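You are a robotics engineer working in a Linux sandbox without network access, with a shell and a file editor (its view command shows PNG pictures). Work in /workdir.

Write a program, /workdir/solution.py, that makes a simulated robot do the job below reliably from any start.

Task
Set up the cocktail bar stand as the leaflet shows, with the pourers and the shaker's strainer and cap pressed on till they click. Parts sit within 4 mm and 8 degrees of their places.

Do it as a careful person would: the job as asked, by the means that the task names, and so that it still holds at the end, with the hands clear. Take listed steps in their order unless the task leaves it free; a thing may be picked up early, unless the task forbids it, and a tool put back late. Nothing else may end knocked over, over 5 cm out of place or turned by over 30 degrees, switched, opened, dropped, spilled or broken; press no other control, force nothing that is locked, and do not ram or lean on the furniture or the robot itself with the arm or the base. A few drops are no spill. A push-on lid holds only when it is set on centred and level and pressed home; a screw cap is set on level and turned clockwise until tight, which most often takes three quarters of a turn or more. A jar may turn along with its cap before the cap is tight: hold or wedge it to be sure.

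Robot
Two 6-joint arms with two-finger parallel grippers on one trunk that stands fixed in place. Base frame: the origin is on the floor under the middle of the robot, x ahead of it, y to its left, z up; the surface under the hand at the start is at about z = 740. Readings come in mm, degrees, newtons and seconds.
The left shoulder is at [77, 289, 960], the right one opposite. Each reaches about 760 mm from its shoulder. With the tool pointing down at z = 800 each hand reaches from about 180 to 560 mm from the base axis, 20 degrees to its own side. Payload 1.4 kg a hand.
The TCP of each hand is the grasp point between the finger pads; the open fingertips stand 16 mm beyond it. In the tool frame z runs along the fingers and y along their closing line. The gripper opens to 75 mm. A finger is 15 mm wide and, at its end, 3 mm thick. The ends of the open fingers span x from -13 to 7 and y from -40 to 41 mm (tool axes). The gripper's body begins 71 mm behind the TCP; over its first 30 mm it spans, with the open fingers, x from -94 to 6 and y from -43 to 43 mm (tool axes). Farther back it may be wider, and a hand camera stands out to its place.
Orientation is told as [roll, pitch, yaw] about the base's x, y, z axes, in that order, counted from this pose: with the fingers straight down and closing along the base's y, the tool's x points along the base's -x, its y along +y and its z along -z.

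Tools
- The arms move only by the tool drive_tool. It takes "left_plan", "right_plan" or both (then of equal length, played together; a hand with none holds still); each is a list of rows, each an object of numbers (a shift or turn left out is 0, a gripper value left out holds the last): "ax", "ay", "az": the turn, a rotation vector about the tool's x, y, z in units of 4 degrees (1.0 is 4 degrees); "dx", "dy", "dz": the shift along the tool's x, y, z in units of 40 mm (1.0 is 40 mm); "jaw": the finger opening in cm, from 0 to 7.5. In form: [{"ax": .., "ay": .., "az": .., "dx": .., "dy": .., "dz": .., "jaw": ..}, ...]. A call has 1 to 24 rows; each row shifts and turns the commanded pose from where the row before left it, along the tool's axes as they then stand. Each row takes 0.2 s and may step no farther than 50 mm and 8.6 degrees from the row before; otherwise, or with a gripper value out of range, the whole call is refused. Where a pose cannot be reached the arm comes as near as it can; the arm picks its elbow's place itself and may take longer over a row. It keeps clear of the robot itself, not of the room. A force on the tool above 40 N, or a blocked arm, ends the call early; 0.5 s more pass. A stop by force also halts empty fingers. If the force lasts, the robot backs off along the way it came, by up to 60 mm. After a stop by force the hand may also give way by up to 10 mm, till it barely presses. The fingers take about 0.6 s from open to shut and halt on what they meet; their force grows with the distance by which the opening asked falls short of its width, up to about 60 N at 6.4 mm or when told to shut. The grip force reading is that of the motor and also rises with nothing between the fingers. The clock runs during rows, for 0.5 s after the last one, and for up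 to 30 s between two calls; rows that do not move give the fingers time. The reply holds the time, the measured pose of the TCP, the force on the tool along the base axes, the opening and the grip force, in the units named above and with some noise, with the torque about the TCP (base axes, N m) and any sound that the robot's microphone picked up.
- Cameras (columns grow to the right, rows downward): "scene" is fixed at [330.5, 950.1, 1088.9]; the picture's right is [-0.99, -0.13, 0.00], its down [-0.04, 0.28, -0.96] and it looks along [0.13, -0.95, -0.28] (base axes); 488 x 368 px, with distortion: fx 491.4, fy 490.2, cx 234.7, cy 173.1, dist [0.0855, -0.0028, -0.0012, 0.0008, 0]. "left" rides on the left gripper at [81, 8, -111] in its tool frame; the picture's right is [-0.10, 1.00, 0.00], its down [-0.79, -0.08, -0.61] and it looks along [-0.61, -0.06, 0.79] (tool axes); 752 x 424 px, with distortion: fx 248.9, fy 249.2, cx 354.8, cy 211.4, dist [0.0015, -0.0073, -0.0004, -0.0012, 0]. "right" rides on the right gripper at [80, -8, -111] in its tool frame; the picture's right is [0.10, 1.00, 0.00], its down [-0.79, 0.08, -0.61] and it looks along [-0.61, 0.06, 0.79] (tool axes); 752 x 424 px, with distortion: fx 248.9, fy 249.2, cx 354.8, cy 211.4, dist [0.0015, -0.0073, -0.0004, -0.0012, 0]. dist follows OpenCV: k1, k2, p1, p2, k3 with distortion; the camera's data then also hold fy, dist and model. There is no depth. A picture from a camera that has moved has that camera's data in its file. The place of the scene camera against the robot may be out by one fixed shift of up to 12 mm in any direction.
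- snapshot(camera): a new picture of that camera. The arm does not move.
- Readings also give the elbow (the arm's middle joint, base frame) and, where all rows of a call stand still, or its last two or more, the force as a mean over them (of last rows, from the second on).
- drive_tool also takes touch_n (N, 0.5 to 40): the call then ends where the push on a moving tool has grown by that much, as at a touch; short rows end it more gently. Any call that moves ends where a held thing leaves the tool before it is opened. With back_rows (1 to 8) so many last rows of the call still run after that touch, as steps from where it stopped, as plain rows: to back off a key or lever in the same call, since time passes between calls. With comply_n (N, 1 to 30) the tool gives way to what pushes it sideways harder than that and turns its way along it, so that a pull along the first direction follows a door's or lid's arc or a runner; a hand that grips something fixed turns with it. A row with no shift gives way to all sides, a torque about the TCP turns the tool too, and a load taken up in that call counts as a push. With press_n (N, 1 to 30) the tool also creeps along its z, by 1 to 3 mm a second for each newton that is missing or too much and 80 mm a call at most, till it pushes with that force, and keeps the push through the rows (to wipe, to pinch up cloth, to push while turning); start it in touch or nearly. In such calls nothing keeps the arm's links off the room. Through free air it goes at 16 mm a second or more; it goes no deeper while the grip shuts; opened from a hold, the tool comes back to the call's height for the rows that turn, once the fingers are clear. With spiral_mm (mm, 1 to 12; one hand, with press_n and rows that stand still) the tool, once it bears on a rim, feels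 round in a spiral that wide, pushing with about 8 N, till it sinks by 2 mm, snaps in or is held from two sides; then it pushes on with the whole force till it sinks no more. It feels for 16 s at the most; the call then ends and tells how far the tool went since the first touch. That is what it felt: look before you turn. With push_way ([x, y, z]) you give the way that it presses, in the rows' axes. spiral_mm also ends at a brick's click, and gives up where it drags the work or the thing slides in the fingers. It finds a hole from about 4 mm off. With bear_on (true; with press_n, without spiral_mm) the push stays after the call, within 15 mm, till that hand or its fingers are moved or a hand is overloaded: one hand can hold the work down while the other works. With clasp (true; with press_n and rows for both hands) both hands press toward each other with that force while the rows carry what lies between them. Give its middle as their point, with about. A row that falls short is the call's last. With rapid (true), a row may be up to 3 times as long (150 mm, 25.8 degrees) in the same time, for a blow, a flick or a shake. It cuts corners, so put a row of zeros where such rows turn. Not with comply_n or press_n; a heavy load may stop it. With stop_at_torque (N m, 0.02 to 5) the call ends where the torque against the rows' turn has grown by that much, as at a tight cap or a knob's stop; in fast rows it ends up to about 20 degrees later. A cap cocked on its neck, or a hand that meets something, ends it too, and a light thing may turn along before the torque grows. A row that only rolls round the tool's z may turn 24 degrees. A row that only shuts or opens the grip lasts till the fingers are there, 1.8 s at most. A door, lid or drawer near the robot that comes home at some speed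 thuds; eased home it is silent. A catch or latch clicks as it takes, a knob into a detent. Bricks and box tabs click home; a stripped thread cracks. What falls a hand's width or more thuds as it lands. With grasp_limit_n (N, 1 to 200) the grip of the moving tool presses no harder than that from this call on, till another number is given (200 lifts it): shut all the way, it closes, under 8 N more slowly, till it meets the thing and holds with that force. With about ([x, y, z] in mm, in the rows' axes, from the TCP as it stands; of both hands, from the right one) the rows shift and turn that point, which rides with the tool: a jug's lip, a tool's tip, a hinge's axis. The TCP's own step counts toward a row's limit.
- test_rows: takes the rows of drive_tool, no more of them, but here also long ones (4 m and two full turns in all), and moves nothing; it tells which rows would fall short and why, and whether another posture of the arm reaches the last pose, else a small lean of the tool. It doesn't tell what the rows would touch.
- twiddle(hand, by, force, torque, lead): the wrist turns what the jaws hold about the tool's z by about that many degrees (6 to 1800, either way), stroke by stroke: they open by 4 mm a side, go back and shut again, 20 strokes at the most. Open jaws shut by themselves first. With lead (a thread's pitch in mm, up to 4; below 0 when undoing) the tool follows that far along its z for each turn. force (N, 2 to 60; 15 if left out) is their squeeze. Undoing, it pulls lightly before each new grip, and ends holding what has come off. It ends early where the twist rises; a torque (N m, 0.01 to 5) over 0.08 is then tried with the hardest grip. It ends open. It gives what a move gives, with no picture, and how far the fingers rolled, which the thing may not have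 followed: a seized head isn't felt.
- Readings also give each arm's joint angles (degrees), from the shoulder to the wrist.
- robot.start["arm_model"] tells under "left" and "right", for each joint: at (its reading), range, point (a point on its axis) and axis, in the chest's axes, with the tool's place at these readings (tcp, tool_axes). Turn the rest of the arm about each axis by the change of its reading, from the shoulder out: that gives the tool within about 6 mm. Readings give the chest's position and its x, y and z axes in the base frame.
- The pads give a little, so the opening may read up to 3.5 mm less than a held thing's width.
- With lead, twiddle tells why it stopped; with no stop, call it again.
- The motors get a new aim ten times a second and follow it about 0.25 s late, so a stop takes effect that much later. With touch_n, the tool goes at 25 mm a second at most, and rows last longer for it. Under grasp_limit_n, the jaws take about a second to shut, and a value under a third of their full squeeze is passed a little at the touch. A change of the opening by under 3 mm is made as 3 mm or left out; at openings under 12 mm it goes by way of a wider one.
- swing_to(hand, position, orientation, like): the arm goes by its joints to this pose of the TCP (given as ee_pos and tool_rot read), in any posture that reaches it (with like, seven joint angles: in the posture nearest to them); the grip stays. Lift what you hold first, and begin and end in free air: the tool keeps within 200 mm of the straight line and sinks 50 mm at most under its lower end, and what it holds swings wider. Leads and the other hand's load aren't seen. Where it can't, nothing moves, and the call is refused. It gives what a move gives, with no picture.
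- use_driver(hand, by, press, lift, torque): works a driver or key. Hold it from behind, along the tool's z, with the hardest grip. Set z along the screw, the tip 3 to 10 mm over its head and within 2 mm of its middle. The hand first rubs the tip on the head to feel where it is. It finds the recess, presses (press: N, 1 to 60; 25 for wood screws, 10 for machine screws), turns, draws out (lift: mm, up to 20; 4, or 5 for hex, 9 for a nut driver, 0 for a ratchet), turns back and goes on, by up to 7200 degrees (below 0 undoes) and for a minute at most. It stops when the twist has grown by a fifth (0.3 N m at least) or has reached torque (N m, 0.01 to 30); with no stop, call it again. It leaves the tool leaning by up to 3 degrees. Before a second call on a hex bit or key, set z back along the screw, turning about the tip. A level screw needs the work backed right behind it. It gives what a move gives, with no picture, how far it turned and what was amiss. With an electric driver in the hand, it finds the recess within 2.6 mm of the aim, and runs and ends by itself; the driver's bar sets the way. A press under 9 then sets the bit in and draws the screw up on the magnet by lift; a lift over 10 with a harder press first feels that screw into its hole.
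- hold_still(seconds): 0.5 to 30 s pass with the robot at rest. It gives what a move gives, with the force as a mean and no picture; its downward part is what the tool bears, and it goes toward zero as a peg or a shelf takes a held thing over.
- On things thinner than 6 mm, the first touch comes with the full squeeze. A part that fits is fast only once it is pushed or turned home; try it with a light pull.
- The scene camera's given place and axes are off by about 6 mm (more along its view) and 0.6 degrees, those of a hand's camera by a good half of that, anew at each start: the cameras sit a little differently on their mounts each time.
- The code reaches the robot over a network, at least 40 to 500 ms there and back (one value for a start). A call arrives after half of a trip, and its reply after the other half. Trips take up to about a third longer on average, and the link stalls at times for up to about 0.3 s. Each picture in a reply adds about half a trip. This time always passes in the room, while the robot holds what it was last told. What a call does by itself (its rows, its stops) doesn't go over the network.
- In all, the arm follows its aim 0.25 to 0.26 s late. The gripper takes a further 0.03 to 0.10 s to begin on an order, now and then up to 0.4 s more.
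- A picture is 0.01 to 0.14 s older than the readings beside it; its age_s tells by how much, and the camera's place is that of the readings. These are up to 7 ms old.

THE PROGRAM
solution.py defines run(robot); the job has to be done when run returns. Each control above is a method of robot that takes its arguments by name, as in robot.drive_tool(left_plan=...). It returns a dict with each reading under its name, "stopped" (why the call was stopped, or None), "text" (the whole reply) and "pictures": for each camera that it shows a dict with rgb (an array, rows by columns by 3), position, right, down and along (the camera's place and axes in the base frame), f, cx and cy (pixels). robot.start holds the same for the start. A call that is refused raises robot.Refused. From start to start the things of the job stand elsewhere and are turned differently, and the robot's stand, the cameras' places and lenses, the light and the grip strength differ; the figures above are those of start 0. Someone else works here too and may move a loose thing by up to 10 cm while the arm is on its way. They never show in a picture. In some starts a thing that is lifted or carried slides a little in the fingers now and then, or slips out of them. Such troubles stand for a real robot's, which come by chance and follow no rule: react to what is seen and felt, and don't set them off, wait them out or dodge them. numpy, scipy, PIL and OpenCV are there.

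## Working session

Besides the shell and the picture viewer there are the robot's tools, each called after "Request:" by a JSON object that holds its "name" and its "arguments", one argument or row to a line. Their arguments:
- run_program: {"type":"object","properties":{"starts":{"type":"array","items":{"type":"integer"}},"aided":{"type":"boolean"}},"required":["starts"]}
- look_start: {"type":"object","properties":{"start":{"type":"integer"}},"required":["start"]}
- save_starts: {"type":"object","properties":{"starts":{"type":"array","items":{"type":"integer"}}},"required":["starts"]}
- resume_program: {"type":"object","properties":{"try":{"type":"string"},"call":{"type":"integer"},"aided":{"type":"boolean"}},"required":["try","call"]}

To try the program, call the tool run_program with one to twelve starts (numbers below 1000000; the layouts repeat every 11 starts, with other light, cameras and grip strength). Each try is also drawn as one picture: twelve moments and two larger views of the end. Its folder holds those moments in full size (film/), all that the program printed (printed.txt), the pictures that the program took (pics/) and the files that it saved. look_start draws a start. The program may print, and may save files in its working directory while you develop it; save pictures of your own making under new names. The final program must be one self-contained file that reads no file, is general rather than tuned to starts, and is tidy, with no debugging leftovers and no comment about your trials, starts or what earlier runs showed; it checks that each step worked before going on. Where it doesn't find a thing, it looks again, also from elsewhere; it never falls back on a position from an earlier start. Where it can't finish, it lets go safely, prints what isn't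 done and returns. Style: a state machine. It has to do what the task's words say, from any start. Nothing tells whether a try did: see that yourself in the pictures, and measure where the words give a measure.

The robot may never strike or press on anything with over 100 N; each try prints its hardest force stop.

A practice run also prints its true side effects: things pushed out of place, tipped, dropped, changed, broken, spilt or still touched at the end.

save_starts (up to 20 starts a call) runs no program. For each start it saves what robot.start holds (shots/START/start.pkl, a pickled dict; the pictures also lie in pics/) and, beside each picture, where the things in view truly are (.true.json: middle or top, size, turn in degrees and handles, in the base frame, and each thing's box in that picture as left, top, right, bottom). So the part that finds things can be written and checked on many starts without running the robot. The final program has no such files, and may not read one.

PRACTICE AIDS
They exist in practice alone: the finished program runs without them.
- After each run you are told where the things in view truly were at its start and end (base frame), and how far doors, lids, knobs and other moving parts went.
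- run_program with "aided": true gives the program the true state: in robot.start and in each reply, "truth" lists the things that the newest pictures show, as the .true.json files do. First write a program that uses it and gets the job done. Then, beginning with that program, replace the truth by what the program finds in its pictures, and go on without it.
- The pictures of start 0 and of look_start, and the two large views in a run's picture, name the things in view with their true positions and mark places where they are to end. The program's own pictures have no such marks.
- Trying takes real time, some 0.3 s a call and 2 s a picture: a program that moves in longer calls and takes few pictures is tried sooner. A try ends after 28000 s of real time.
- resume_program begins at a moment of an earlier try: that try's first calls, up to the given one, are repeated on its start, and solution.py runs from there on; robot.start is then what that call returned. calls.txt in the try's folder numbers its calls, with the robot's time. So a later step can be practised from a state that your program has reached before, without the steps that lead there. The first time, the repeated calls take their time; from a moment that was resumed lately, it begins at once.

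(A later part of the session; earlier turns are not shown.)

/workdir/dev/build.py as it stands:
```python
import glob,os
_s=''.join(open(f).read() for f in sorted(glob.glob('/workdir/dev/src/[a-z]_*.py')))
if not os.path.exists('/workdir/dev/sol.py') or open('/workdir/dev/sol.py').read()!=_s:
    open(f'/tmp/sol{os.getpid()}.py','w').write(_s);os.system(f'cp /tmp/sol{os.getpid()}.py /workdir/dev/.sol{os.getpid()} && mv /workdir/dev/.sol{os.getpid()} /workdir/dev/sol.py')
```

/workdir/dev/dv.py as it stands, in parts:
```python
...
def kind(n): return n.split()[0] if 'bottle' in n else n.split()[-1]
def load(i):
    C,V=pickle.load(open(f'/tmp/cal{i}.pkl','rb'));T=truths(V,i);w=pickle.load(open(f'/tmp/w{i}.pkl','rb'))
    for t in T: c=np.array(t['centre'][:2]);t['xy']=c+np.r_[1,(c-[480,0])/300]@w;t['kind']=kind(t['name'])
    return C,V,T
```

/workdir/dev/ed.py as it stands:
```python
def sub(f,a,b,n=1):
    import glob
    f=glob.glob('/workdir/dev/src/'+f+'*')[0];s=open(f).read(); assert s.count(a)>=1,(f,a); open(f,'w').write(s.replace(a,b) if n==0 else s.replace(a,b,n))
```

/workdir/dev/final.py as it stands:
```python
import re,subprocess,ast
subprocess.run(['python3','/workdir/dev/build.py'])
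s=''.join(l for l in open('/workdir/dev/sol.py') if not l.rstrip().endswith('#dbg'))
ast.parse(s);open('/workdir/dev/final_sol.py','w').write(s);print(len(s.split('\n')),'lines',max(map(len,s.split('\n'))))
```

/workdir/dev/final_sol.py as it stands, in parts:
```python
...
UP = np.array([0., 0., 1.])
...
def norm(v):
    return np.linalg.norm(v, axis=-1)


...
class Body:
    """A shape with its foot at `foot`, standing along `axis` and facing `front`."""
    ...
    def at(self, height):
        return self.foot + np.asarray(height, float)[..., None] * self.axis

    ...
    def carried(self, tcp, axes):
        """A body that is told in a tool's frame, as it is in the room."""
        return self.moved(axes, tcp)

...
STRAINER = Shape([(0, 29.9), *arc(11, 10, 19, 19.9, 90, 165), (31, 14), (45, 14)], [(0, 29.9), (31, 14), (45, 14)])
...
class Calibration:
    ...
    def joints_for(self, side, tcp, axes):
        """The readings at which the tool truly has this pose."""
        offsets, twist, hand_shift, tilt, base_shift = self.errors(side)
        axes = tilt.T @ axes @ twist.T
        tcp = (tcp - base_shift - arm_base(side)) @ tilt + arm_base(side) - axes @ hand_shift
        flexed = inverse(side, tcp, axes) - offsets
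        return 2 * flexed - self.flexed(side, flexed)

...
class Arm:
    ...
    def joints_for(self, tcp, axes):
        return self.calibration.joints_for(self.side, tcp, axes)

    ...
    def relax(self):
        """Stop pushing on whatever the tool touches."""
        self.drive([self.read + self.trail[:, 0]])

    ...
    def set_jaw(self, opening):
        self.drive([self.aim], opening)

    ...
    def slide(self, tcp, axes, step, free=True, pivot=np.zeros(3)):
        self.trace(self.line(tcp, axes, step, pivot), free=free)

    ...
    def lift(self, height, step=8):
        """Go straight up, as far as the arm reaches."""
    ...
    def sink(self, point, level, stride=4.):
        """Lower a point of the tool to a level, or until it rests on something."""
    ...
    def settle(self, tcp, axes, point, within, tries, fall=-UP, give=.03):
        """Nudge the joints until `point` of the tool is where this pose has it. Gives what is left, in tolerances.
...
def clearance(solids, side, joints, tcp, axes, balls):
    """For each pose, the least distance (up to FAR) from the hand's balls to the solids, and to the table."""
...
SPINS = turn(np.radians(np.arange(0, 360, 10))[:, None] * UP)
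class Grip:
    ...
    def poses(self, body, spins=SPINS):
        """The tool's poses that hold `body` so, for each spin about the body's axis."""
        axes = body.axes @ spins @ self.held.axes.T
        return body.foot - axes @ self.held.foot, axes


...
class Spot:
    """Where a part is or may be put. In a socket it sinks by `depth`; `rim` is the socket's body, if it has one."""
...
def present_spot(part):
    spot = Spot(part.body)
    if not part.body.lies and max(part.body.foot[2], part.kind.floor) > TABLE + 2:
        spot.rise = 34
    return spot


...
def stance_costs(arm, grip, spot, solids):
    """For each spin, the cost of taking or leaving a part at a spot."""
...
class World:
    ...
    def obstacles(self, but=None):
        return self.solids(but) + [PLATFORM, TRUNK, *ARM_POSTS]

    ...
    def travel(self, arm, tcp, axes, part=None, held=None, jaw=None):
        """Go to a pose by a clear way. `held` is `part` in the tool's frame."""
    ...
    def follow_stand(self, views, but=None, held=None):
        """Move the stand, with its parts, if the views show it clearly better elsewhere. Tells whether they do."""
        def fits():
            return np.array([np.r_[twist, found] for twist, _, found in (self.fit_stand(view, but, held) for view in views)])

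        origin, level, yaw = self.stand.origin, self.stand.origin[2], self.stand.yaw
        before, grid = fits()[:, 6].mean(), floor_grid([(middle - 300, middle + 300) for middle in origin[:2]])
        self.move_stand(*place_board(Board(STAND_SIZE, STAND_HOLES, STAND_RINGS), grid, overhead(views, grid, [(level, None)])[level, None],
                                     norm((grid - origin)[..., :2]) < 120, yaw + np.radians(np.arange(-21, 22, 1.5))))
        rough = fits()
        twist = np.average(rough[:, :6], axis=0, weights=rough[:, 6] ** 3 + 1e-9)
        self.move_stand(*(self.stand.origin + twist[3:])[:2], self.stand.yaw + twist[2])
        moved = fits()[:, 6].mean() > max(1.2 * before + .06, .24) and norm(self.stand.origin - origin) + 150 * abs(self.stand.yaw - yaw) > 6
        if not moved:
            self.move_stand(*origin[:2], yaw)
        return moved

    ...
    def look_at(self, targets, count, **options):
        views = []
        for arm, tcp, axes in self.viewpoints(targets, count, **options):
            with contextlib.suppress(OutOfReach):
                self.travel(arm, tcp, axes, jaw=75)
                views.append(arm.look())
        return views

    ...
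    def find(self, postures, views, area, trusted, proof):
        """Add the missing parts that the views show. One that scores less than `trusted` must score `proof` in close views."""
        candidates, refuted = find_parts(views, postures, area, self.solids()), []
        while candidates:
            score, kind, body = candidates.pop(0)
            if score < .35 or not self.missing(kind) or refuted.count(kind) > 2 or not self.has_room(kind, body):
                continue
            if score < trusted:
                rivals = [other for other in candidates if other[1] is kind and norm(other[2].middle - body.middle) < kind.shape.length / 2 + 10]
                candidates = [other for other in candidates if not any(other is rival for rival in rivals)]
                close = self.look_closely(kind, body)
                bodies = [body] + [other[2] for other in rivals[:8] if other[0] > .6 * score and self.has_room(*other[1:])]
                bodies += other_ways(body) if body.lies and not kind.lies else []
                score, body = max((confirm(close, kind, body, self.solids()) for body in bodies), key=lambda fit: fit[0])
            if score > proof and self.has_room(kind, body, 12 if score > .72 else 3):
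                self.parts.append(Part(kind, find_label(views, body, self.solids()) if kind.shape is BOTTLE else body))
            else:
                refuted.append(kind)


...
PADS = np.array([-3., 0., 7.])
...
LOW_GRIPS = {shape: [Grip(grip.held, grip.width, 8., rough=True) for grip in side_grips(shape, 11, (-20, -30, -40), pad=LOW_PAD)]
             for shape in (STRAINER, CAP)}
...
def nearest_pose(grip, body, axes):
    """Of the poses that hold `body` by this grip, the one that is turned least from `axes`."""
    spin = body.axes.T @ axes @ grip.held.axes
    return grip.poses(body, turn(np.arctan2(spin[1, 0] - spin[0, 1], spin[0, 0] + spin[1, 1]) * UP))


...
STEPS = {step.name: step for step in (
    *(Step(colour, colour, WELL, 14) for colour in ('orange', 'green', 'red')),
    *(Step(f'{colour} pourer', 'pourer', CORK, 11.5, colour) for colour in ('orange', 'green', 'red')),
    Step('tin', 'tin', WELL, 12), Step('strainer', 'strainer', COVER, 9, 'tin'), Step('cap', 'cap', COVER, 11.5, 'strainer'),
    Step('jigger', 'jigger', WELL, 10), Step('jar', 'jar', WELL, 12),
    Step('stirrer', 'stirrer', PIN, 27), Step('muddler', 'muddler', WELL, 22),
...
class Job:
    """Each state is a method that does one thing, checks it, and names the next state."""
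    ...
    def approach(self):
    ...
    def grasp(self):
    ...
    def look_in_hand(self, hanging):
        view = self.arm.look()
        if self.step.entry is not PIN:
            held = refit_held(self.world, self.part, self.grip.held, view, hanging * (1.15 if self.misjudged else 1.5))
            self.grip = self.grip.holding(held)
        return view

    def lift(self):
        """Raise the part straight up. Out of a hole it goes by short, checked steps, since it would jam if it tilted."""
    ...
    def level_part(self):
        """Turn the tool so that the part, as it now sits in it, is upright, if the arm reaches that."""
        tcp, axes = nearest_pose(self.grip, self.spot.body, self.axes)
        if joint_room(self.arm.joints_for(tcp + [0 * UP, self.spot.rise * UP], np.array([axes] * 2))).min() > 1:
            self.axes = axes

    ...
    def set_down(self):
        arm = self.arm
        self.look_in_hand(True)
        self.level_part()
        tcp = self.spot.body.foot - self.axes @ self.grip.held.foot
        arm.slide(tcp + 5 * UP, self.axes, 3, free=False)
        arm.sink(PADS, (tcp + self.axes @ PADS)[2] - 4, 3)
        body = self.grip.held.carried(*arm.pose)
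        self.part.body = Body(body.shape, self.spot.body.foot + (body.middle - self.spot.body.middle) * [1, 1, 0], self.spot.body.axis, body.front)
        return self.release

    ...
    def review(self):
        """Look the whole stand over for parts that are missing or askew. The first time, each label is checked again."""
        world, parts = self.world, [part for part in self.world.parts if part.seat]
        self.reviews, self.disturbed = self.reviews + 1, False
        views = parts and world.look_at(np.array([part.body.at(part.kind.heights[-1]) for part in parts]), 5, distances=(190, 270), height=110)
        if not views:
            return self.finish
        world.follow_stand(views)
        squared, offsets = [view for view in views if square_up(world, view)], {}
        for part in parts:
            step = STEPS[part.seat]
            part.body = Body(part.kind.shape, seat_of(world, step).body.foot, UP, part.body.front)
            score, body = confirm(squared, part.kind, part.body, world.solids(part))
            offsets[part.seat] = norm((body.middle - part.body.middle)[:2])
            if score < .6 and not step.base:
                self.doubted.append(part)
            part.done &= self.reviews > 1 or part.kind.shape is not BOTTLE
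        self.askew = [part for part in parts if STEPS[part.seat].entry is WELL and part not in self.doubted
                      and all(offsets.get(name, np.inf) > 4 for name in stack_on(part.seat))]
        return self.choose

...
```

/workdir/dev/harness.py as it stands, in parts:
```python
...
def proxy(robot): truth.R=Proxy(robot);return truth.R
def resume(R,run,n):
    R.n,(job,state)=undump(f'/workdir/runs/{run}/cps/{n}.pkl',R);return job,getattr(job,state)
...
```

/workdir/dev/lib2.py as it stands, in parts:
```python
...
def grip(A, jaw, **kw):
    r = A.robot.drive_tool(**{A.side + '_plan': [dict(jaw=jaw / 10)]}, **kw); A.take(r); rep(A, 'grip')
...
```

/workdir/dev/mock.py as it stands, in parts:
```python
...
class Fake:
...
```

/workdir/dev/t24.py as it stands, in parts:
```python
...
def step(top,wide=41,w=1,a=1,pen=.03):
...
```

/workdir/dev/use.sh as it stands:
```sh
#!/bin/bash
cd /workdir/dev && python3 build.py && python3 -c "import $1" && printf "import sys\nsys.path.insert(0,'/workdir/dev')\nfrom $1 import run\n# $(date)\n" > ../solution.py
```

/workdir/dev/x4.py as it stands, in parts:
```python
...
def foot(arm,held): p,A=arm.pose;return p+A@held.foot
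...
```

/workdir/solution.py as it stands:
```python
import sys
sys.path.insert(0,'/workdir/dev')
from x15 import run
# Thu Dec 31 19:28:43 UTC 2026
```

```bash
cd /workdir; du -shc runs/*/views 2>/dev/null | tail -1; du -shc runs/*/cps 2>/dev/null | tail -1; du -shc runs/*/pics runs/*/film 2>/dev/null | tail -1; find runs -maxdepth 2 -name "*.pkl" | xargs du -shc 2>/dev/null | tail -1; for d in runs/*/cps; do echo -n "$d:$(ls $d | wc -l) "; done; ls -R shots/0 | head
```

```text
7.1G	total
1.5G	total
1.2M	total
293M	total
runs/024_start1/cps:109 runs/034_start1/cps:1 runs/034_start3/cps:1 runs/035_start1/cps:7 runs/035_start3/cps:44 runs/035_start5/cps:8 runs/036_start0/cps:22 runs/036_start1/cps:23 runs/036_start3/cps:20 runs/036_start4/cps:65 runs/037_start0/cps:20 runs/037_start2/cps:32 runs/037_start3/cps:30 runs/037_start4/cps:32 runs/038_start10/cps:44 runs/038_start2/cps:23 runs/038_start4/cps:21 runs/038_start6/cps:29 runs/038_start7/cps:34 shots/0:
pics
start.pkl

shots/0/pics:
000_left.json
000_left.png
000_left.true.json
000_right.json
000_right.png
```

```bash
cd /workdir; mkdir -p /tmp/keep && cp runs/036_start3/cps/65.pkl /tmp/keep/ && rm -rf runs/*/views runs/*/cps && mkdir runs/036_start3/cps && cp /tmp/keep/65.pkl runs/036_start3/cps/; du -sh runs; cd dev
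cat > p3.py <<'E'
from ed import sub
sub('i','''        moved = fits()[:, 6].mean() > max(1.2 * before + .06, .24) and norm(self.stand.origin - origin) + 150 * abs(self.stand.yaw - yaw) > 6
''','''        distance = norm(self.stand.origin - origin) + 150 * abs(self.stand.yaw - yaw)
        moved = fits()[:, 6].mean() > max(1.2 * before + .06, .24) and distance > 6
''')
sub('i','''                rivals = [other for other in candidates if other[1] is kind and norm(other[2].middle - body.middle) < kind.shape.length / 2 + 10]
''','''                reach = kind.shape.length / 2 + 10
                rivals = [other for other in candidates if other[1] is kind and norm(other[2].middle - body.middle) < reach]
''')
sub('l','''        arm = self.arm
        self.look_in_hand(True)
        self.level_part()
        tcp = self.spot.body.foot - self.axes @ self.grip.held.foot
''','''        arm, goal = self.arm, self.spot.body
        self.look_in_hand(True)
        self.level_part()
        tcp = goal.foot - self.axes @ self.grip.held.foot
''')
sub('l','''        self.part.body = Body(body.shape, self.spot.body.foot + (body.middle - self.spot.body.middle) * [1, 1, 0], self.spot.body.axis, body.front)
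''','''        self.part.body = Body(body.shape, goal.foot + (body.middle - goal.middle) * [1, 1, 0], goal.axis, body.front)
''')
sub('l','''        views = parts and world.look_at(np.array([part.body.at(part.kind.heights[-1]) for part in parts]), 5, distances=(190, 270), height=110)
''','''        tops = np.array([part.body.at(part.kind.heights[-1]) for part in parts])
        views = parts and world.look_at(tops, 5, distances=(190, 270), height=110)
''')
E
python3 p3.py; python3 final.py; python3 lint.py
cat > x15.py <<'E'
"""partial jobs; in layout 0 the robot first pushes the strainer under the platform's edge"""
from harness import *
import harness,x7
def run(robot):
    jar=[t['centre'] for t in robot.start['truth'] if 'jar' in t['name']]
    if jar and jar[0][0]<400: return x7.run(robot,only=('orange','green'),cap=900)
    survey=Job.survey
    def survey2(job):
        nxt=survey(job);w=job.world
        p=[p for p in w.parts if p.kind.name=='strainer'][0];arm=w.arms[1];g=LOW_GRIPS[STRAINER][1]
        goal=Spot(Body(STRAINER,[169,p.body.foot[1],740]))
        spin=SPINS[stance_costs(arm,g,goal,w.obstacles(p)).argmin()]
        job.part,job.arm,job.grip,job.step=p,arm,g,STEPS['strainer'];job.axes=g.poses(goal.body,spin)[1]
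        job.approach();job.grasp()
        tcp,axes=g.poses(goal.body,spin)
        arm.slide(tcp+3*UP,axes,3,free=False);arm.sink(PADS,(tcp+axes@PADS)[2]-3);arm.relax();arm.set_jaw(75)
        p.body=Body(STRAINER,g.held.carried(*arm.pose).foot*[1,1,0]+[0,0,740]);print('PUT AT',p.body.foot)
        arm.slide(tcp+[60,0,18],axes,4,free=False);arm.lift(60);job.in_hand=False;job.doubted=[p]
        return nxt
    survey2.__name__='survey';Job.survey=survey2
    x7.run(robot,only=('tin','strainer','cap'),cap=900)
E
./use.sh x15; (timeout 500 ./py mock.py 036_start3 65 3 0.004 2>&1 | tail -8 | cut -c1-200)
```

```text
375M	runs
2620 lines 140
red 1051 make_sure choose
pick 4 1059 make_sure choose
muddler 1065 make_sure choose
pick 1 1071 make_sure choose
pick 2 1077 make_sure choose
jar 1084 make_sure choose
orange 1090 make_sure choose
The stand is set up.
```

Request:
{"name": "run_program", "arguments": {
  "starts": [209,201],
  "aided": true
}}

```text
start 209: the program ran to its end; ended at 481 s after 253 calls; force stops 0; side effects: none; picture: runs/050_start209/film.png
truly, at the start (base frame, mm): orange bitters bottle middle [461.0, 346.0, 787.0], turned -37.0 degrees; green bitters bottle middle [265.0, 479.0, 787.0], turned -162.0 degrees; red bitters bottle middle [371.0, 356.0, 787.0], turned 24.0 degrees; olive pick middle [472.0, -324.0, 789.0], turned -73.0 degrees; olive pick middle [485.0, -366.0, 789.0], turned -73.0 degrees; olive pick middle [481.0, -163.0, 789.0], turned -73.0 degrees; olive pick middle [491.0, -207.0, 789.0], turned -73.0 degrees; steel stirrer middle [512.0, -265.0, 819.0], turned -73.0 degrees; wooden muddler middle [530.0, -330.0, 815.0], turned -73.0 degrees; olive jar middle [594.0, 233.0, 774.0], turned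 100.0 degrees; steel jigger middle [465.0, 442.0, 765.0], turned 160.0 degrees; shaker tin middle [331.0, -191.0, 790.0], turned -64.0 degrees; brass pourer middle [598.0, -91.0, 750.0], turned 14.0 degrees; brass pourer middle [606.0, -220.0, 750.0], turned 13.0 degrees; brass pourer middle [326.0, -425.0, 750.0], turned 27.0 degrees; shaker strainer middle [209.0, -222.0, 762.0], turned -150.0 degrees
truly, at the end (base frame, mm): orange bitters bottle middle [461.0, 346.0, 787.0], turned -37.0 degrees; green bitters bottle middle [265.0, 479.0, 787.0], turned -162.0 degrees; red bitters bottle middle [371.0, 356.0, 787.0], turned 24.0 degrees; olive pick middle [472.0, -324.0, 789.0], turned -73.0 degrees; olive pick middle [485.0, -366.0, 789.0], turned -73.0 degrees; olive pick middle [481.0, -163.0, 789.0], turned -73.0 degrees; olive pick middle [491.0, -207.0, 789.0], turned -73.0 degrees; steel stirrer middle [512.0, -265.0, 819.0], turned -73.0 degrees; wooden muddler middle [530.0, -330.0, 815.0], turned -73.0 degrees; olive jar middle [594.0, 233.0, 774.0], turned 100.0 degrees; shaker tin middle [484.0, -70.0, 808.0], turned -74.0 degrees; brass pourer middle [598.0, -91.0, 750.0], turned 14.0 degrees; brass pourer middle [606.0, -220.0, 750.0], turned 13.0 degrees; brass pourer middle [326.0, -425.0, 750.0], turned 27.0 degrees; shaker strainer middle [484.0, -70.0, 871.0], turned 119.0 degrees; shaker cap middle [484.0, -70.0, 893.0], turned -160.0 degrees
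irrer': 9, 'muddler': 9, 'pick 1': 9, 'pick 2': 9, 'pick 3': 9, 'pick 4': 9} calls 253 clock 480.6
.............................................................................................................................................................................................................................................................................................................................................................................................................................................................................................................................................................................................................................................................................................................................................................................................................................................................................................................................................................................................................................................................................................................................................................................................................................................................................................................................................................................................................................................................................................................................................................................................................................................................................................................................................................................................................................................................................................................................................................................................................................................................................................................................................................................................................................................................................................................................................................................................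...................................................................................................

start 201: the program ran to its end; ended at 972 s after 438 calls; force stops 0; side effects: none; picture: runs/050_start201/film.png
truly, at the start (base frame, mm): orange bitters bottle middle [393.0, 351.0, 787.0], turned 3.0 degrees; green bitters bottle middle [200.0, 181.0, 787.0], turned -129.0 degrees; red bitters bottle middle [560.0, 339.0, 787.0], turned -73.0 degrees; olive pick middle [445.0, -367.0, 789.0], turned -100.0 degrees; olive pick middle [437.0, -410.0, 789.0], turned -100.0 degrees; olive pick middle [524.0, -226.0, 789.0], turned -100.0 degrees; olive pick middle [514.0, -271.0, 789.0], turned -100.0 degrees; steel stirrer middle [507.0, -332.0, 819.0], turned -100.0 degrees; wooden muddler middle [493.0, -398.0, 815.0], turned -100.0 degrees; olive jar middle [287.0, -44.0, 774.0], turned -32.0 degrees; steel jigger middle [392.0, 291.0, 765.0], turned -176.0 degrees; shaker tin middle [244.0, -221.0, 790.0], turned -120.0 degrees; brass pourer middle [619.0, -443.0, 750.0], turned -124.0 degrees; brass pourer middle [557.0, -98.0, 750.0], turned -24.0 degrees; brass pourer middle [327.0, -151.0, 750.0], turned 180.0 degrees; shaker strainer middle [649.0, -310.0, 762.0], turned 164.0 degrees
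truly, at the end (base frame, mm): orange bitters bottle middle [485.0, 123.0, 803.0], turned -87.0 degrees; green bitters bottle middle [485.0, 59.0, 803.0], turned -90.0 degrees; red bitters bottle middle [560.0, 339.0, 787.0], turned -73.0 degrees; olive pick middle [445.0, -367.0, 789.0], turned -100.0 degrees; olive pick middle [437.0, -410.0, 789.0], turned -100.0 degrees; olive pick middle [524.0, -226.0, 789.0], turned -100.0 degrees; olive pick middle [514.0, -271.0, 789.0], turned -100.0 degrees; steel stirrer middle [507.0, -332.0, 819.0], turned -100.0 degrees; wooden muddler middle [493.0, -398.0, 815.0], turned -100.0 degrees; olive jar middle [287.0, -44.0, 774.0], turned -32.0 degrees; steel jigger middle [392.0, 291.0, 765.0], turned -176.0 degrees; shaker tin middle [244.0, -221.0, 790.0], turned -120.0 degrees; brass pourer middle [485.0, 123.0, 861.0], turned -167.0 degrees; brass pourer middle [557.0, -98.0, 750.0], turned -24.0 degrees; brass pourer middle [485.0, 59.0, 861.0], turned -146.0 degrees; shaker strainer middle [649.0, -310.0, 762.0], turned 164.0 degrees
irrer': 9, 'muddler': 9, 'pick 1': 9, 'pick 2': 9, 'pick 3': 9, 'pick 4': 9} calls 438 clock 972.3
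................................................................................................................................................................................................................................................................................................................................................................................................................................................................................................................................................................................................................................................................................................................................................................................................................................................................................................................................................................................................................................................................................................................................................................................................................................................................................................................................................................................................................................................................................................................................................................................................................................................................................................................................................................................................................................................................................................................................................................................................................................................................................................................................................................................................................................................................................................................................................................................................................................................................................................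
```

```bash
cd /workdir; ls runs/050_start209 runs/050_start201; grep -v "^    " runs/050_start209/printed.txt | sed -n 15,75p | cut -c1-150
```

```text
runs/050_start201:
calls.txt
cps
film
film.png
pics
printed.txt
solution.py
truthlog.pkl
views

runs/050_start209:
calls.txt
cps
film
film.png
pics
printed.txt
solution.py
truthlog.pkl
views
  candidate pourer [597.  -92.3 749.8] [1.  0.3 0. ] 1.58 T[1, 1, 0] z[740.0, 760.0] tilt90 yaw14.0
  candidate pick [ 466.6 -325.4  789.2] [0. 0. 1.] 1.58 T[5, 1, 0] z[744.0, 835.0] tilt2 yaw-73.0
  candidate pourer [ 322.5 -423.2  749.8] [0.9 0.5 0. ] 1.36 T[3, -2, 0] z[740.0, 760.0] tilt90 yaw27.0
  confirmed 1.26 [ 322.2 -424.2  747.7] [0.9 0.5 0. ] T[4, -1, 2] z[740.0, 760.0] tilt90 yaw27.0
  candidate stirrer [ 508.6 -266.4  818.5] [0. 0. 1.] 1.26 T[3, 1, 0] z[744.0, 893.0] tilt2 yaw-73.0
  confirmed 0.72 [ 507.  -265.7  816.6] [0. 0. 1.] T[5, 1, 2] z[744.0, 893.0] tilt2 yaw-73.0
TROUBLE strainer: the hand has met something
[88 196s] recover
[91 199s] make_sure
  make sure 0.73 [-1.5 -1.9  1.3] T[5, 1, -2] z[740.0, 785.0] tilt0 yaw-150.0
[100 217s] choose
[100 217s] make_sure
  make sure 1.03 [ 2.7 -0.8 -1.8] T[2, 0, 2] z[740.0, 840.0] tilt0 yaw-64.0
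[107 228s] choose
[107 228s] plan
tin cost 1.8 right axis [-0.3 -0.  -0.9] at [ 329.3 -191.2  788. ]
[107 228s] approach
[111 240s] grasp
  at grip [2.2 0.8 0.5] [ 0.1 -0.2  0.3]
  closed 54.1 54.8
[116 249s] lift
  risen [-3.7 -1.7 15.4] [-0.5  0.7  0.3]
   held [-1.6  0.8 -1.2] [-0.4 -0.5  0.2] T[4, -1, 2] z[755.0, 856.0] tilt1 yaw-63.0
[118 250s] carry
  put cost 1.1 [481.7 -70.1 758. ] [0. 0. 1.]
[119 256s] insert
   held [0.1 0.2 0.1] [-0.2  0.1  0.1] T[3, 0, 1] z[787.0, 888.0] tilt1 yaw-74.0
  touch way 0 [-2.7  0.8 -2.7]
   held [-0.4  0.   0.3] [ 0.1 -0.1 -0. ] T[3, -1, 1] z[758.0, 859.0] tilt1 yaw-74.0
[136 284s] lower
   held [-0.2 -0.2  0.1] [ 0.1 -0.1 -0. ] T[3, -1, 1] z[758.0, 859.0] tilt1 yaw-73.0
[138 286s] release
[141 291s] inspect
[142 291s] choose
[142 291s] plan
strainer cost 6.2 right axis [ 0.2 -0.  -1. ] at [ 204.1 -223.3  763.8]
[142 291s] approach
[148 301s] grasp
  at grip [ 1.4  0.9 -0.5] [ 0.   0.4 -0. ]
  closed 28.5 28.0
[157 314s] lift
  risen [ 2.5  0.3 18. ] [ 0.1 -0.4 -0. ]
   held [-0.8 -0.1  1.2] [ 0.3 -0.7  0.1] T[6, 0, 0] z[759.0, 804.0] tilt0 yaw-150.0
[159 315s] carry
  put cost 3.8 [481.7 -70.1 848.6] [0. 0. 1.]
[161 325s] insert
   held [-0.7 -0.1  1.6] [ 0.   1.2 -0. ] T[3, 0, 2] z[878.0, 924.0] tilt1 yaw119.0
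  touch way 1 [ 3.3  0.1 -5. ]
   held [ 0.5 -0.1  0.5] [0.2 1.2 0. ] T[2, -1, 3] z[850.0, 895.0] tilt0 yaw119.0
[170 341s] lower
   held [-0.1  0.   0.3] [0.  0.2 0. ] T[2, 0, 3] z[850.0, 895.0] tilt1 yaw119.0
[172 343s] release
[175 348s] inspect
[176 348s] choose
[176 348s] plan_press
  regrip cost 2.9 right axis [-0.4 -0.  -0.9]
[176 348s] approach
[179 355s] grasp
  at grip [-1.5 -0.3 -1.2] [-0.   0.6  0.8]
  closed 28.5 28
[187 366s] press
```

```bash
cd /workdir; grep -n "TROUBLE\|CRASH\| cost .* at \|SLID\|SWUNG\|label error\|withdraw\|in hand 0.0[0-3]" runs/050_start201/printed.txt | cut -c1-150 | tail -40
```

```text
32:orange cost 2.9 left axis [-0.3 -0.  -0.9] at [403.2 349.3 787.5]
70:  label error -1.1 T[-12, 3, 0] z[756.0, 851.0] tilt0 yaw-88.0 stand -0.3
77:green cost 8.1 left axis [-0. -0. -1.] at [209.2 180.3 787.5]
115:  label error -68.0 T[-10, 3, 0] z[756.0, 851.0] tilt0 yaw-22.0 stand -0.3
135:  label error -24.9 T[-10, 2, 0] z[756.0, 851.0] tilt0 yaw-62.0 stand -0.3
155:  label error -3.0 T[-10, 2, 0] z[756.0, 851.0] tilt0 yaw-86.0 stand -0.3
158:orange pourer cost 22.4 right axis [-1.  -0.  -0.2] at [ 622.7 -448.5  750.4]
213:  label error -7.1 T[-11, 2, 0] z[756.0, 851.0] tilt0 yaw-85.0 stand -0.3
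233:  label error 5.0 T[-12, 3, 0] z[756.0, 851.0] tilt0 yaw-92.0 stand -0.3
253:  label error -1.0 T[-11, 3, 0] z[756.0, 851.0] tilt0 yaw-87.0 stand -0.3
256:green pourer cost 22.0 left axis [ 1.  -0.  -0.3] at [ 332.7 -152.7  749.8]
316:  label error 0.0 T[-10, 3, 0] z[756.0, 851.0] tilt0 yaw-90.0 stand -0.3
330:  label error -1.0 T[-11, 3, 0] z[756.0, 851.0] tilt0 yaw-87.0 stand -0.3
337:  label error -1.0 T[-10, 3, 0] z[756.0, 851.0] tilt0 yaw-90.0 stand -0.3
```

```bash
cd /workdir; grep -n -B12 "TROUBLE strainer" runs/050_start209/printed.txt | cut -c1-170; sed -n 80,92p runs/050_start209/calls.txt | cut -c1-200; cd dev; cat > t30.py <<'E'
from harness import *
import mock
sol.say=lambda *a:0
R=proxy(mock.Fake(0));job,state=resume(R,'050_start209',88);w=job.world;arm=job.arm;g=job.grip
tcp,axes=arm.pose;print(tcp,axes[:,2],axes[:,1],np.degrees(arm.read),np.degrees(arm.aim))
t2,_=nearest_pose(g,job.part.body,job.axes);print('grip tcp',t2)
for dz in (0,-15,-25):
  for s in w.obstacles(job.part):
    d=clearance([s],arm.side,arm.joints_for(tcp+dz*UP,axes)[None],(tcp+dz*UP)[None],axes[None],g.balls)
    if d[0][0]<25: print(dz,type(s).__name__,s.middle,d)
E
./py t30.py
```

```text
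12-  candidate cap [ 393.6 -446.4  752. ] [0. 0. 1.] 1.7 
13-  candidate tin [ 326.6 -190.4  789.8] [0. 0. 1.] 1.66 T[4, -1, 0] z[740.0, 840.0] tilt0 yaw-64.0
14-  candidate pick [ 478.6 -367.4  789.2] [0. 0. 1.] 1.63 T[6, 1, 0] z[744.0, 835.0] tilt2 yaw-73.0
15-  candidate pourer [597.  -92.3 749.8] [1.  0.3 0. ] 1.58 T[1, 1, 0] z[740.0, 760.0] tilt90 yaw14.0
16-  candidate pick [ 466.6 -325.4  789.2] [0. 0. 1.] 1.58 T[5, 1, 0] z[744.0, 835.0] tilt2 yaw-73.0
17-  candidate pourer [ 322.5 -423.2  749.8] [0.9 0.5 0. ] 1.36 T[3, -2, 0] z[740.0, 760.0] tilt90 yaw27.0
18-  confirmed 1.26 [ 322.2 -424.2  747.7] [0.9 0.5 0. ] T[4, -1, 2] z[740.0, 760.0] tilt90 yaw27.0
19-  candidate stirrer [ 508.6 -266.4  818.5] [0. 0. 1.] 1.26 T[3, 1, 0] z[744.0, 893.0] tilt2 yaw-73.0
20-  confirmed 0.72 [ 507.  -265.7  816.6] [0. 0. 1.] T[5, 1, 2] z[744.0, 893.0] tilt2 yaw-73.0
21-    lag [-1.3 -0.  -0.5]
22-    lag [-2.9  2.7  9.5]
23-    lag [-4.   9.2 25.2]
24:TROUBLE strainer: the hand has met something
80 165.8 s snapshot
81 168.9 s drive_tool
82 169.2 s snapshot
83 188.9 s drive_tool
84 190.5 s drive_tool
85 192.1 s drive_tool
86 193.7 s drive_tool
87 194.7 s drive_tool
88 196.3 s drive_tool
89 197.3 s drive_tool
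90 198.3 s drive_tool
91 199.3 s drive_tool
92 200.4 s swing_to
[ 206.5 -211.1  855. ] [-0.5  0.1 -0.8] [0.  1.  0.1] [ 17.5  24.3 119.8  64.7  11.5   7.8] [ 17.6  23.2 119.1  65.9  10.8   7.9]
grip tcp [ 209.8 -221.5  760.2]
0 Body [ 326.6 -190.4  789.8] (array([13.3]), array([95.5]))
0 Board [-28   0 869] (array([20.7]), array([95.5]))
-15 Body [ 326.6 -190.4  789.8] (array([-1.7]), array([80.5]))
-15 Board [-28   0 869] (array([20.7]), array([80.5]))
-25 Body [ 326.6 -190.4  789.8] (array([-11.7]), array([70.5]))
-25 Board [-28   0 869] (array([20.7]), array([70.5]))
```

```bash
cd /workdir/dev; cat > x15.py <<'E'
"""partial job; the robot first puts the strainer (and the cap) under the platform's edge"""
from harness import *
import harness,x7
def run(robot):
    plan0=Job.plan;todo={'strainer':166,'cap':166}
    def plan(job):
        w=job.world;nm=job.step.name
        if nm not in todo: return plan0(job)
        x=todo.pop(nm)
        p=[p for p in w.parts if p.kind.name==nm][0];arm=w.arms[1];g=LOW_GRIPS[p.kind.shape][1]
        goal=Spot(Body(p.kind.shape,[x,-225,740]));S=w.obstacles(p)
        spin=SPINS[stance_costs(arm,g,goal,S).argmin()];c=stance_costs(arm,g,present_spot(p),S);print('SETUP',c.min())
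        job.part,job.arm,job.grip=p,arm,g;job.axes=g.poses(p.body,SPINS[c.argmin()])[1]
        job.approach();job.grasp();arm.lift(25)
        tcp,axes=g.poses(goal.body,spin)
        w.travel(arm,tcp+[65,0,30],axes,p,g.held);arm.slide(tcp+[60,0,5],axes,3,free=False)
        arm.slide(tcp+5*UP,axes,3,free=False);arm.sink(PADS,(tcp+axes@PADS)[2]-3);arm.relax();arm.set_jaw(g.opening)
        p.body=Body(p.kind.shape,g.held.carried(*arm.pose).foot*[1,1,0]+[0,0,740]);print('PUT AT',p.body.foot)
        arm.slide(tcp+[60,0,18],axes,4,free=False);arm.lift(60);job.in_hand=False;job.doubted=[p]
        return job.choose
    Job.plan=plan
    x7.run(robot,only=('tin','strainer','cap'),cap=900)
E
./use.sh x15
```

```text
(no output)
```

Request:
{"name": "run_program", "arguments": {
  "starts": [209],
  "aided": true
}}

```text
start 209: the program ran to its end; ended at 1000 s after 428 calls; force stops 0; side effects: none; picture: runs/051_start209/film.png
truly, at the start (base frame, mm): orange bitters bottle middle [461.0, 346.0, 787.0], turned -37.0 degrees; green bitters bottle middle [265.0, 479.0, 787.0], turned -162.0 degrees; red bitters bottle middle [371.0, 356.0, 787.0], turned 24.0 degrees; olive pick middle [472.0, -324.0, 789.0], turned -73.0 degrees; olive pick middle [485.0, -366.0, 789.0], turned -73.0 degrees; olive pick middle [481.0, -163.0, 789.0], turned -73.0 degrees; olive pick middle [491.0, -207.0, 789.0], turned -73.0 degrees; steel stirrer middle [512.0, -265.0, 819.0], turned -73.0 degrees; wooden muddler middle [530.0, -330.0, 815.0], turned -73.0 degrees; olive jar middle [594.0, 233.0, 774.0], turned 100.0 degrees; steel jigger middle [465.0, 442.0, 765.0], turned 160.0 degrees; shaker tin middle [331.0, -191.0, 790.0], turned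 -64.0 degrees; brass pourer middle [598.0, -91.0, 750.0], turned 14.0 degrees; brass pourer middle [606.0, -220.0, 750.0], turned 13.0 degrees; brass pourer middle [326.0, -425.0, 750.0], turned 27.0 degrees; shaker strainer middle [209.0, -222.0, 762.0], turned -150.0 degrees
truly, at the end (base frame, mm): orange bitters bottle middle [461.0, 346.0, 787.0], turned -37.0 degrees; green bitters bottle middle [265.0, 479.0, 787.0], turned -162.0 degrees; red bitters bottle middle [371.0, 356.0, 787.0], turned 24.0 degrees; olive pick middle [472.0, -324.0, 789.0], turned -73.0 degrees; olive pick middle [485.0, -366.0, 789.0], turned -73.0 degrees; olive pick middle [481.0, -163.0, 789.0], turned -73.0 degrees; olive pick middle [491.0, -207.0, 789.0], turned -73.0 degrees; steel stirrer middle [512.0, -265.0, 819.0], turned -73.0 degrees; wooden muddler middle [530.0, -330.0, 815.0], turned -73.0 degrees; olive jar middle [594.0, 233.0, 774.0], turned 100.0 degrees; shaker tin middle [128.0, -705.0, 26.0], turned 163.0 degrees; brass pourer middle [598.0, -91.0, 750.0], turned 14.0 degrees; brass pourer middle [606.0, -220.0, 750.0], turned 13.0 degrees; brass pourer middle [326.0, -425.0, 750.0], turned 27.0 degrees; shaker strainer middle [209.0, -222.0, 762.0], turned -150.0 degrees; shaker cap middle [399.0, -446.0, 752.0], turned 172.0 degrees
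irrer': 9, 'muddler': 9, 'pick 1': 9, 'pick 2': 9, 'pick 3': 9, 'pick 4': 9} calls 428 clock 999.5
.............................................................................................................................................................................................................................................................................................................................................................................................................................................................................................................................................................................................................................................................................................................................................................................................................................................................................................................................................................................................................................................................................................................................................................................................................................................................................................................................................................................................................................................................................................................................................................................................................................................................................................................................................................................................................................................................................................................................................................................................................................................................................................................................................................................................................................................................................................................................................................................................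...................................................................................................
```

```bash
cd /workdir; sed -n 20,110p runs/051_start209/printed.txt | cut -c1-170
```

```text
  candidate tin [ 326.8 -190.5  789.8] [0. 0. 1.] 1.3 T[4, 0, 0] z[740.0, 840.0] tilt0 yaw-64.0
  confirmed 1.09 [ 327.  -191.2  788.5] [0. 0. 1.] T[4, 0, 1] z[740.0, 840.0] tilt0 yaw-64.0
  candidate cap [ 393.8 -447.5  752. ] [0. 0. 1.] 1.03 
  confirmed 0.91 [ 392.5 -446.   750.5] [ 0. -0.  1.] 
[105 204s] choose
[105 204s] plan
tin cost 1.8 right axis [-0.3 -0.  -0.9] at [ 327.  -191.2  788.5]
[105 204s] approach
    sight [ 0.5 -0.7 -0.4] [ 0.  -0.2  0. ] 0.32 T[4, 1, 2] z[740.0, 840.0] tilt0 yaw-64.0
[107 221s] grasp
  at grip [2.6 0.5 0.5] [ 0.2 -0.2  0.3]
  closed 54.1 54.8
[112 230s] lift
  risen [-2.3 -1.3 15.7] [-0.2  0.4  0. ]
    in hand 0.122
   held [-1.3  0.8 -1. ] [-0.5 -0.2  0.2] T[4, 0, 2] z[756.0, 857.0] tilt1 yaw-64.0
[114 231s] carry
  put cost 1.1 [481.9 -70.5 758. ] [0. 0. 1.]
   ! call 115 drive_tool {'stopped': 'stopped in row 5 (right hand): the held thing left the tool; the commanded pose is now the measured one', 'stopped in row 5 (right h
TROUBLE tin: stopped in row 5 (right hand): the held thing left the tool; the commanded pose is now the measured one
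[116 235s] recover
[116 235s] after_slip
   ! call 117 drive_tool {'heard': 'thud, thud'}
[119 240s] choose
[119 240s] search
  candidate tin [ 130.8 -410.2  789.8] [0. 0. 1.] 0.54 T[-3, -295, -764] z[-9.0, 61.0] tilt87 yaw163.0
  confirmed 0.32 [ 130.6 -411.3  791.4] [-0. -0.  1.] T[-3, -294, -765] z[-9.0, 61.0] tilt87 yaw163.0
  candidate tin [338.6 666.5 765.8] [1. 0. 0.] 0.5 T[-211, -1371, -740] z[-9.0, 61.0] tilt87 yaw163.0
  confirmed 0.46 [311.9 679.8 746.7] [-1.  -0.1  0.3] T[-184, -1385, -721] z[-9.0, 61.0] tilt87 yaw163.0
  candidate tin [501.8 710.6 765.8] [-0. -1.  0.] 0.49 T[-374, -1416, -740] z[-9.0, 61.0] tilt87 yaw163.0
  confirmed 0 [501.8 710.6 765.8] [-0. -1.  0.] T[-374, -1416, -740] z[-9.0, 61.0] tilt87 yaw163.0
  candidate tin [551.9 664.5 765.8] [-1.  0.  0.] 0.42 T[-424, -1369, -740] z[-9.0, 61.0] tilt87 yaw163.0
  confirmed 0.29 [511.2 659.6 762.1] [1.  0.1 0.1] T[-383, -1365, -736] z[-9.0, 61.0] tilt87 yaw163.0
[212 477s] choose
[212 477s] plan
TROUBLE tin: the part was not found
[212 477s] recover
[212 477s] choose
[212 477s] search
  candidate tin [362.6 665.5 765.8] [1. 0. 0.] 0.57 T[-235, -1370, -740] z[-9.0, 61.0] tilt87 yaw163.0
  confirmed 0.4 [348.1 671.4 754.7] [-1.  -0.   0.2] T[-220, -1376, -729] z[-9.0, 61.0] tilt87 yaw163.0
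  candidate tin [466.9 665.5 765.8] [-1.  0.  0.] 0.51 T[-339, -1370, -740] z[-9.0, 61.0] tilt87 yaw163.0
  confirmed 0.47 [488.8 663.4 765.1] [-1.   0.1  0. ] T[-361, -1368, -739] z[-9.0, 61.0] tilt87 yaw163.0
[260 590s] choose
[260 590s] plan
tin cost 21.6 left axis [ 0.8 -0.  -0.6] at [488.8 663.4 765.1]
[260 590s] approach
    lag [ 0.4 -0.6  1.7]
    lag [-1.6 -0.6 -0.9]
    lag [ 0.2 -0.1  1.5]
    sight none 202 [ 8.8 17.7]
TROUBLE tin: the part is not where it was
[266 617s] recover
[269 621s] make_sure
  make sure 0.32 [-6.4  1.1 -3.1] T[-354, -1370, -736] z[-9.0, 61.0] tilt87 yaw163.0
TROUBLE tin: the part is lost
[277 638s] recover
[277 638s] choose
[277 638s] search
  candidate tin [346.6 661.4 765.8] [1. 0. 0.] 0.68 T[-219, -1366, -740] z[-9.0, 61.0] tilt87 yaw163.0
  confirmed 0.38 [325.6 688.9 768.9] [-1.  0.  0.] T[-198, -1394, -743] z[-9.0, 61.0] tilt87 yaw163.0
  candidate tin [440.9 661.4 765.8] [-1.  0.  0.] 0.52 T[-313, -1366, -740] z[-9.0, 61.0] tilt87 yaw163.0
  confirmed 0.5 [443.1 664.2 761.4] [-1.  0.  0.] T[-315, -1369, -735] z[-9.0, 61.0] tilt87 yaw163.0
  candidate tin [551.2 654.4 765.8] [-1.   0.3  0. ] 0.41 T[-423, -1359, -740] z[-9.0, 61.0] tilt87 yaw163.0
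  confirmed 0.33 [517.  655.  767.9] [-1.   0.1 -0.1] T[-389, -1360, -742] z[-9.0, 61.0] tilt87 yaw163.0
  candidate tin [547.2 656.4 765.8] [-1.   0.3  0. ] 0.42 T[-419, -1361, -740] z[-9.0, 61.0] tilt87 yaw163.0
  confirmed 0.43 [498.8 662.1 766.1] [1.  0.  0.1] T[-371, -1367, -740] z[-9.0, 61.0] tilt87 yaw163.0
  candidate tin [444.6 661.4 765.8] [1. 0. 0.] 0.37 T[-317, -1366, -740] z[-9.0, 61.0] tilt87 yaw163.0
  confirmed 0.53 [475.5 672.3 767.7] [-1.   0.1 -0.1] T[-348, -1377, -742] z[-9.0, 61.0] tilt87 yaw163.0
  candidate tin [547.2 655.5 765.8] [-1.   0.3  0. ] 0.42 T[-419, -1360, -740] z[-9.0, 61.0] tilt87 yaw163.0
  confirmed 0.28 [536.3 664.7 765.6] [-1.  0.  0.] T[-408, -1370, -740] z[-9.0, 61.0] tilt87 yaw163.0
  candidate tin [411.8  84.6 795.8] [-0. -1.  0.] 0.39 T[-284, -790, -770] z[-9.0, 61.0] tilt87 yaw163.0
  confirmed 0.42 [391.2  61.8 793.6] [ 0. -1.  0.] T[-263, -767, -768] z[-9.0, 61.0] tilt87 yaw163.0
[385 902s] choose
[385 902s] plan
tin cost 12.5 left axis [-0.9 -0.  -0.4] at [391.2  61.8 793.6]
[385 902s] approach
    sight [-1.5  4.7  0.1] [-0.   0.  -0.4] 0.2 T[-262, -772, -768] z[-9.0, 61.0] tilt87 yaw163.0
[387 913s] grasp
    lag [-0.8 -1.  -0.4]
  at grip [-1.6  2.3 -0.9] [0.9 0.6 0.1]
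  closed 0.0 54.8
TROUBLE tin: the fingers did not close on the part
[393 922s] recover
[396 927s] make_sure
  make sure 0.55 [ -0.3 -10.4  -1.5] T[-261, -761, -766] z[-9.0, 61.0] tilt87 yaw163.0
[404 946s] choose
[404 946s] plan
tin cost 7.7 left axis [-0.9 -0.  -0.4] at [389.3  56.1 792.2]
[404 946s] approach
    sight [ 6.1  8.6 -0. ] [-0.1 -0.  -2.6] 0.19 T[-267, -770, -766] z[-9.0, 61.0] tilt87 yaw163.0
```

```bash
cd /workdir; python3 - <<'E'
import pickle
L=pickle.load(open('runs/051_start209/truthlog.pkl','rb'));last=None
for n,c,T in L:
    for t in T:
        if 'tin' in t[0] and (t[1],t[2])!=last: last=(t[1],t[2]);print(n,c,t)
E
```

```text
0 0.0 ('shaker tin', [331.0, -191.0, 790.0], 0, -64.0)
112 229.8 ('shaker tin', [332.0, -193.0, 790.0], 0, -64.0)
113 231.4 ('shaker tin', [330.0, -193.0, 806.0], 1, -64.0)
114 231.4 ('shaker tin', [328.0, -194.0, 806.0], 1, -64.0)
115 234.2 ('shaker tin', [288.0, -309.0, 766.0], 87, -157.0)
116 235.2 ('shaker tin', [121.0, -352.0, 766.0], 88, -173.0)
117 236.2 ('shaker tin', [-159.0, -547.0, 54.0], 132, -33.0)
118 237.6 ('shaker tin', [15.0, -659.0, 26.0], 87, -17.0)
119 240.5 ('shaker tin', [128.0, -705.0, 26.0], 87, 163.0)
```

Request:
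{"name": "run_program", "arguments": {
  "starts": [220],
  "aided": true
}}

```text
start 220: the program ran to its end; ended at 832 s after 349 calls; force stops 0; side effects: none; picture: runs/052_start220/film.png
truly, at the start (base frame, mm): orange bitters bottle middle [461.0, 346.0, 787.0], turned -37.0 degrees; green bitters bottle middle [265.0, 479.0, 787.0], turned -162.0 degrees; red bitters bottle middle [371.0, 356.0, 787.0], turned 24.0 degrees; olive pick middle [472.0, -324.0, 789.0], turned -73.0 degrees; olive pick middle [485.0, -366.0, 789.0], turned -73.0 degrees; olive pick middle [481.0, -163.0, 789.0], turned -73.0 degrees; olive pick middle [491.0, -207.0, 789.0], turned -73.0 degrees; steel stirrer middle [512.0, -265.0, 819.0], turned -73.0 degrees; wooden muddler middle [530.0, -330.0, 815.0], turned -73.0 degrees; olive jar middle [594.0, 233.0, 774.0], turned 100.0 degrees; steel jigger middle [465.0, 442.0, 765.0], turned 160.0 degrees; shaker tin middle [331.0, -191.0, 790.0], turned -64.0 degrees; brass pourer middle [598.0, -91.0, 750.0], turned 14.0 degrees; brass pourer middle [606.0, -220.0, 750.0], turned 13.0 degrees; brass pourer middle [326.0, -425.0, 750.0], turned 27.0 degrees; shaker strainer middle [209.0, -222.0, 762.0], turned -150.0 degrees
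truly, at the end (base frame, mm): orange bitters bottle middle [461.0, 346.0, 787.0], turned -37.0 degrees; green bitters bottle middle [265.0, 479.0, 787.0], turned -162.0 degrees; red bitters bottle middle [371.0, 356.0, 787.0], turned 24.0 degrees; olive pick middle [472.0, -324.0, 789.0], turned -73.0 degrees; olive pick middle [485.0, -366.0, 789.0], turned -73.0 degrees; olive pick middle [481.0, -163.0, 789.0], turned -73.0 degrees; olive pick middle [491.0, -207.0, 789.0], turned -73.0 degrees; steel stirrer middle [512.0, -265.0, 819.0], turned -73.0 degrees; wooden muddler middle [530.0, -330.0, 815.0], turned -73.0 degrees; olive jar middle [594.0, 233.0, 774.0], turned 100.0 degrees; steel jigger middle [465.0, 442.0, 765.0], turned 160.0 degrees; shaker tin middle [484.0, -71.0, 808.0], turned -73.0 degrees; brass pourer middle [598.0, -91.0, 750.0], turned 14.0 degrees; brass pourer middle [606.0, -220.0, 750.0], turned 13.0 degrees; brass pourer middle [326.0, -425.0, 750.0], turned 27.0 degrees; shaker cap middle [399.0, -446.0, 752.0], turned 172.0 degrees
irrer': 9, 'muddler': 9, 'pick 1': 9, 'pick 2': 9, 'pick 3': 9, 'pick 4': 9} calls 349 clock 832.1
.........................................................................................................................................................................................................................................................................................................................................................................................................................................................................................................................................................................................................................................................................................................................................................................................................................................................................................................................................................................................................................................................................................................................................................................................................................................................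.......................................................................................................................................................................................................................................................................................................................................................................................................................................................................................................................................................................................................................................................................................................................................................................................................................................................................................................................................................................................................................................................................................................................................................................................................................................
```

```bash
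cd /workdir; grep -n "SETUP" runs/052_start220/printed.txt; sed -n '/SETUP/,$p' runs/052_start220/printed.txt | cut -c1-220 | head -90
```

```text
57:SETUP 7.065174860524371
SETUP 7.065174860524371
    lag [-1.2 -0.3 -0.9]
    lag [-0.4  0.6 -0.7]
    lag [-2.4  0.1 -0.7]
    sight [-1.   0.5 -0.3] [-0.  0. -0.] 0.47 T[5, -2, 2] z[740.0, 785.0] tilt0 yaw-150.0
    lag [-1.6 -0.3  0.4]
    lag [ 0.2 -0.1  0.7]
  at grip [1.5 0.7 0.1] [ 0.2  2.6 -1.2]
  closed 58.5 59.8
PUT AT [ 142.8 -230.6  740. ]
[170 387s] choose
[170 387s] make_sure
  make sure 0.33 [ -6.2 -10.5   0.6] T[14, 9, -1] z[740.0, 785.0] tilt0 yaw-149.0
[179 404s] choose
[179 404s] plan
strainer cost inf left axis [ 0.3 -0.  -0.9] at [ 136.6 -241.2  763.1]
TROUBLE strainer: no arm can take the part
[179 404s] recover
[182 410s] make_sure
  make sure 0.0 [ 7.3  9.8 -0.1] T[7, -1, -1] z[740.0, 785.0] tilt0 yaw-149.0
TROUBLE strainer: the part is lost
[188 417s] recover
[188 417s] choose
[188 417s] search
  candidate strainer [ 146.6 -228.2  762.5] [0. 0. 1.] 0.36 T[4, -4, 0] z[740.0, 785.0] tilt0 yaw-149.0
  confirmed 0.23 [ 137.2 -240.1  765.5] [-0.  0.  1.] T[14, 8, -4] z[740.0, 785.0] tilt0 yaw-149.0
  candidate strainer [-101.4 -472.2  762.5] [0. 0. 1.] 0.4 T[252, 240, 0] z[740.0, 785.0] tilt0 yaw-149.0
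  confirmed 0 [-101.4 -472.2  762.5] [0. 0. 1.] T[252, 240, 0] z[740.0, 785.0] tilt0 yaw-149.0
[269 620s] choose
[269 620s] plan
TROUBLE strainer: the part was not found
[269 620s] recover
[269 620s] choose
[269 620s] search
[300 700s] choose
[300 700s] plan
TROUBLE strainer: the part was not found
[300 700s] recover
[300 700s] choose
[300 700s] search
[334 785s] choose
[334 785s] plan
TROUBLE strainer: the part was not found
[334 785s] recover
[334 785s] choose
[334 785s] review
    follow stand False 0.44 0.42 [-0.5  1.1  0. ] -0.1
  review tin 2.09 [-0.3  0.2 -1.1] T[3, -1, 0] z[758.0, 858.0] tilt0 yaw-73.0
[347 822s] choose
[347 822s] finish
[349 832s] report
Not done: orange, green, red, orange pourer, green pourer, red pourer, strainer, cap, jigger, jar, stirrer, muddler, pick 1, pick 2, pick 3, pick 4
cpu 65 mem 384
setbacks {'orange': 9, 'green': 9, 'red': 9, 'orange pourer': 9, 'green pourer': 9, 'red pourer': 9, 'strainer': 11, 'jigger': 9, 'jar': 9, 'stirrer': 9, 'muddler': 9, 'pick 1': 9, 'pick 2': 9, 'pick 3': 9, 'pick 4': 9} 
............................................................................................................................................................................................................................
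```

```bash
cd /workdir/dev; python3 - <<'E'
s=open('x15.py').read()
s=s.replace("arm.slide(tcp+5*UP,axes,3,free=False);arm.sink(PADS,(tcp+axes@PADS)[2]-3);arm.relax();","arm.slide(tcp+3*UP,axes,3,free=False);arm.settle(tcp+1*UP,axes,PADS,(1.5,1.5,1.5,.04,.04,.04),4);arm.relax();")
open('x15.py','w').write(s)
E
./use.sh x15
```

```text
(no output)
```

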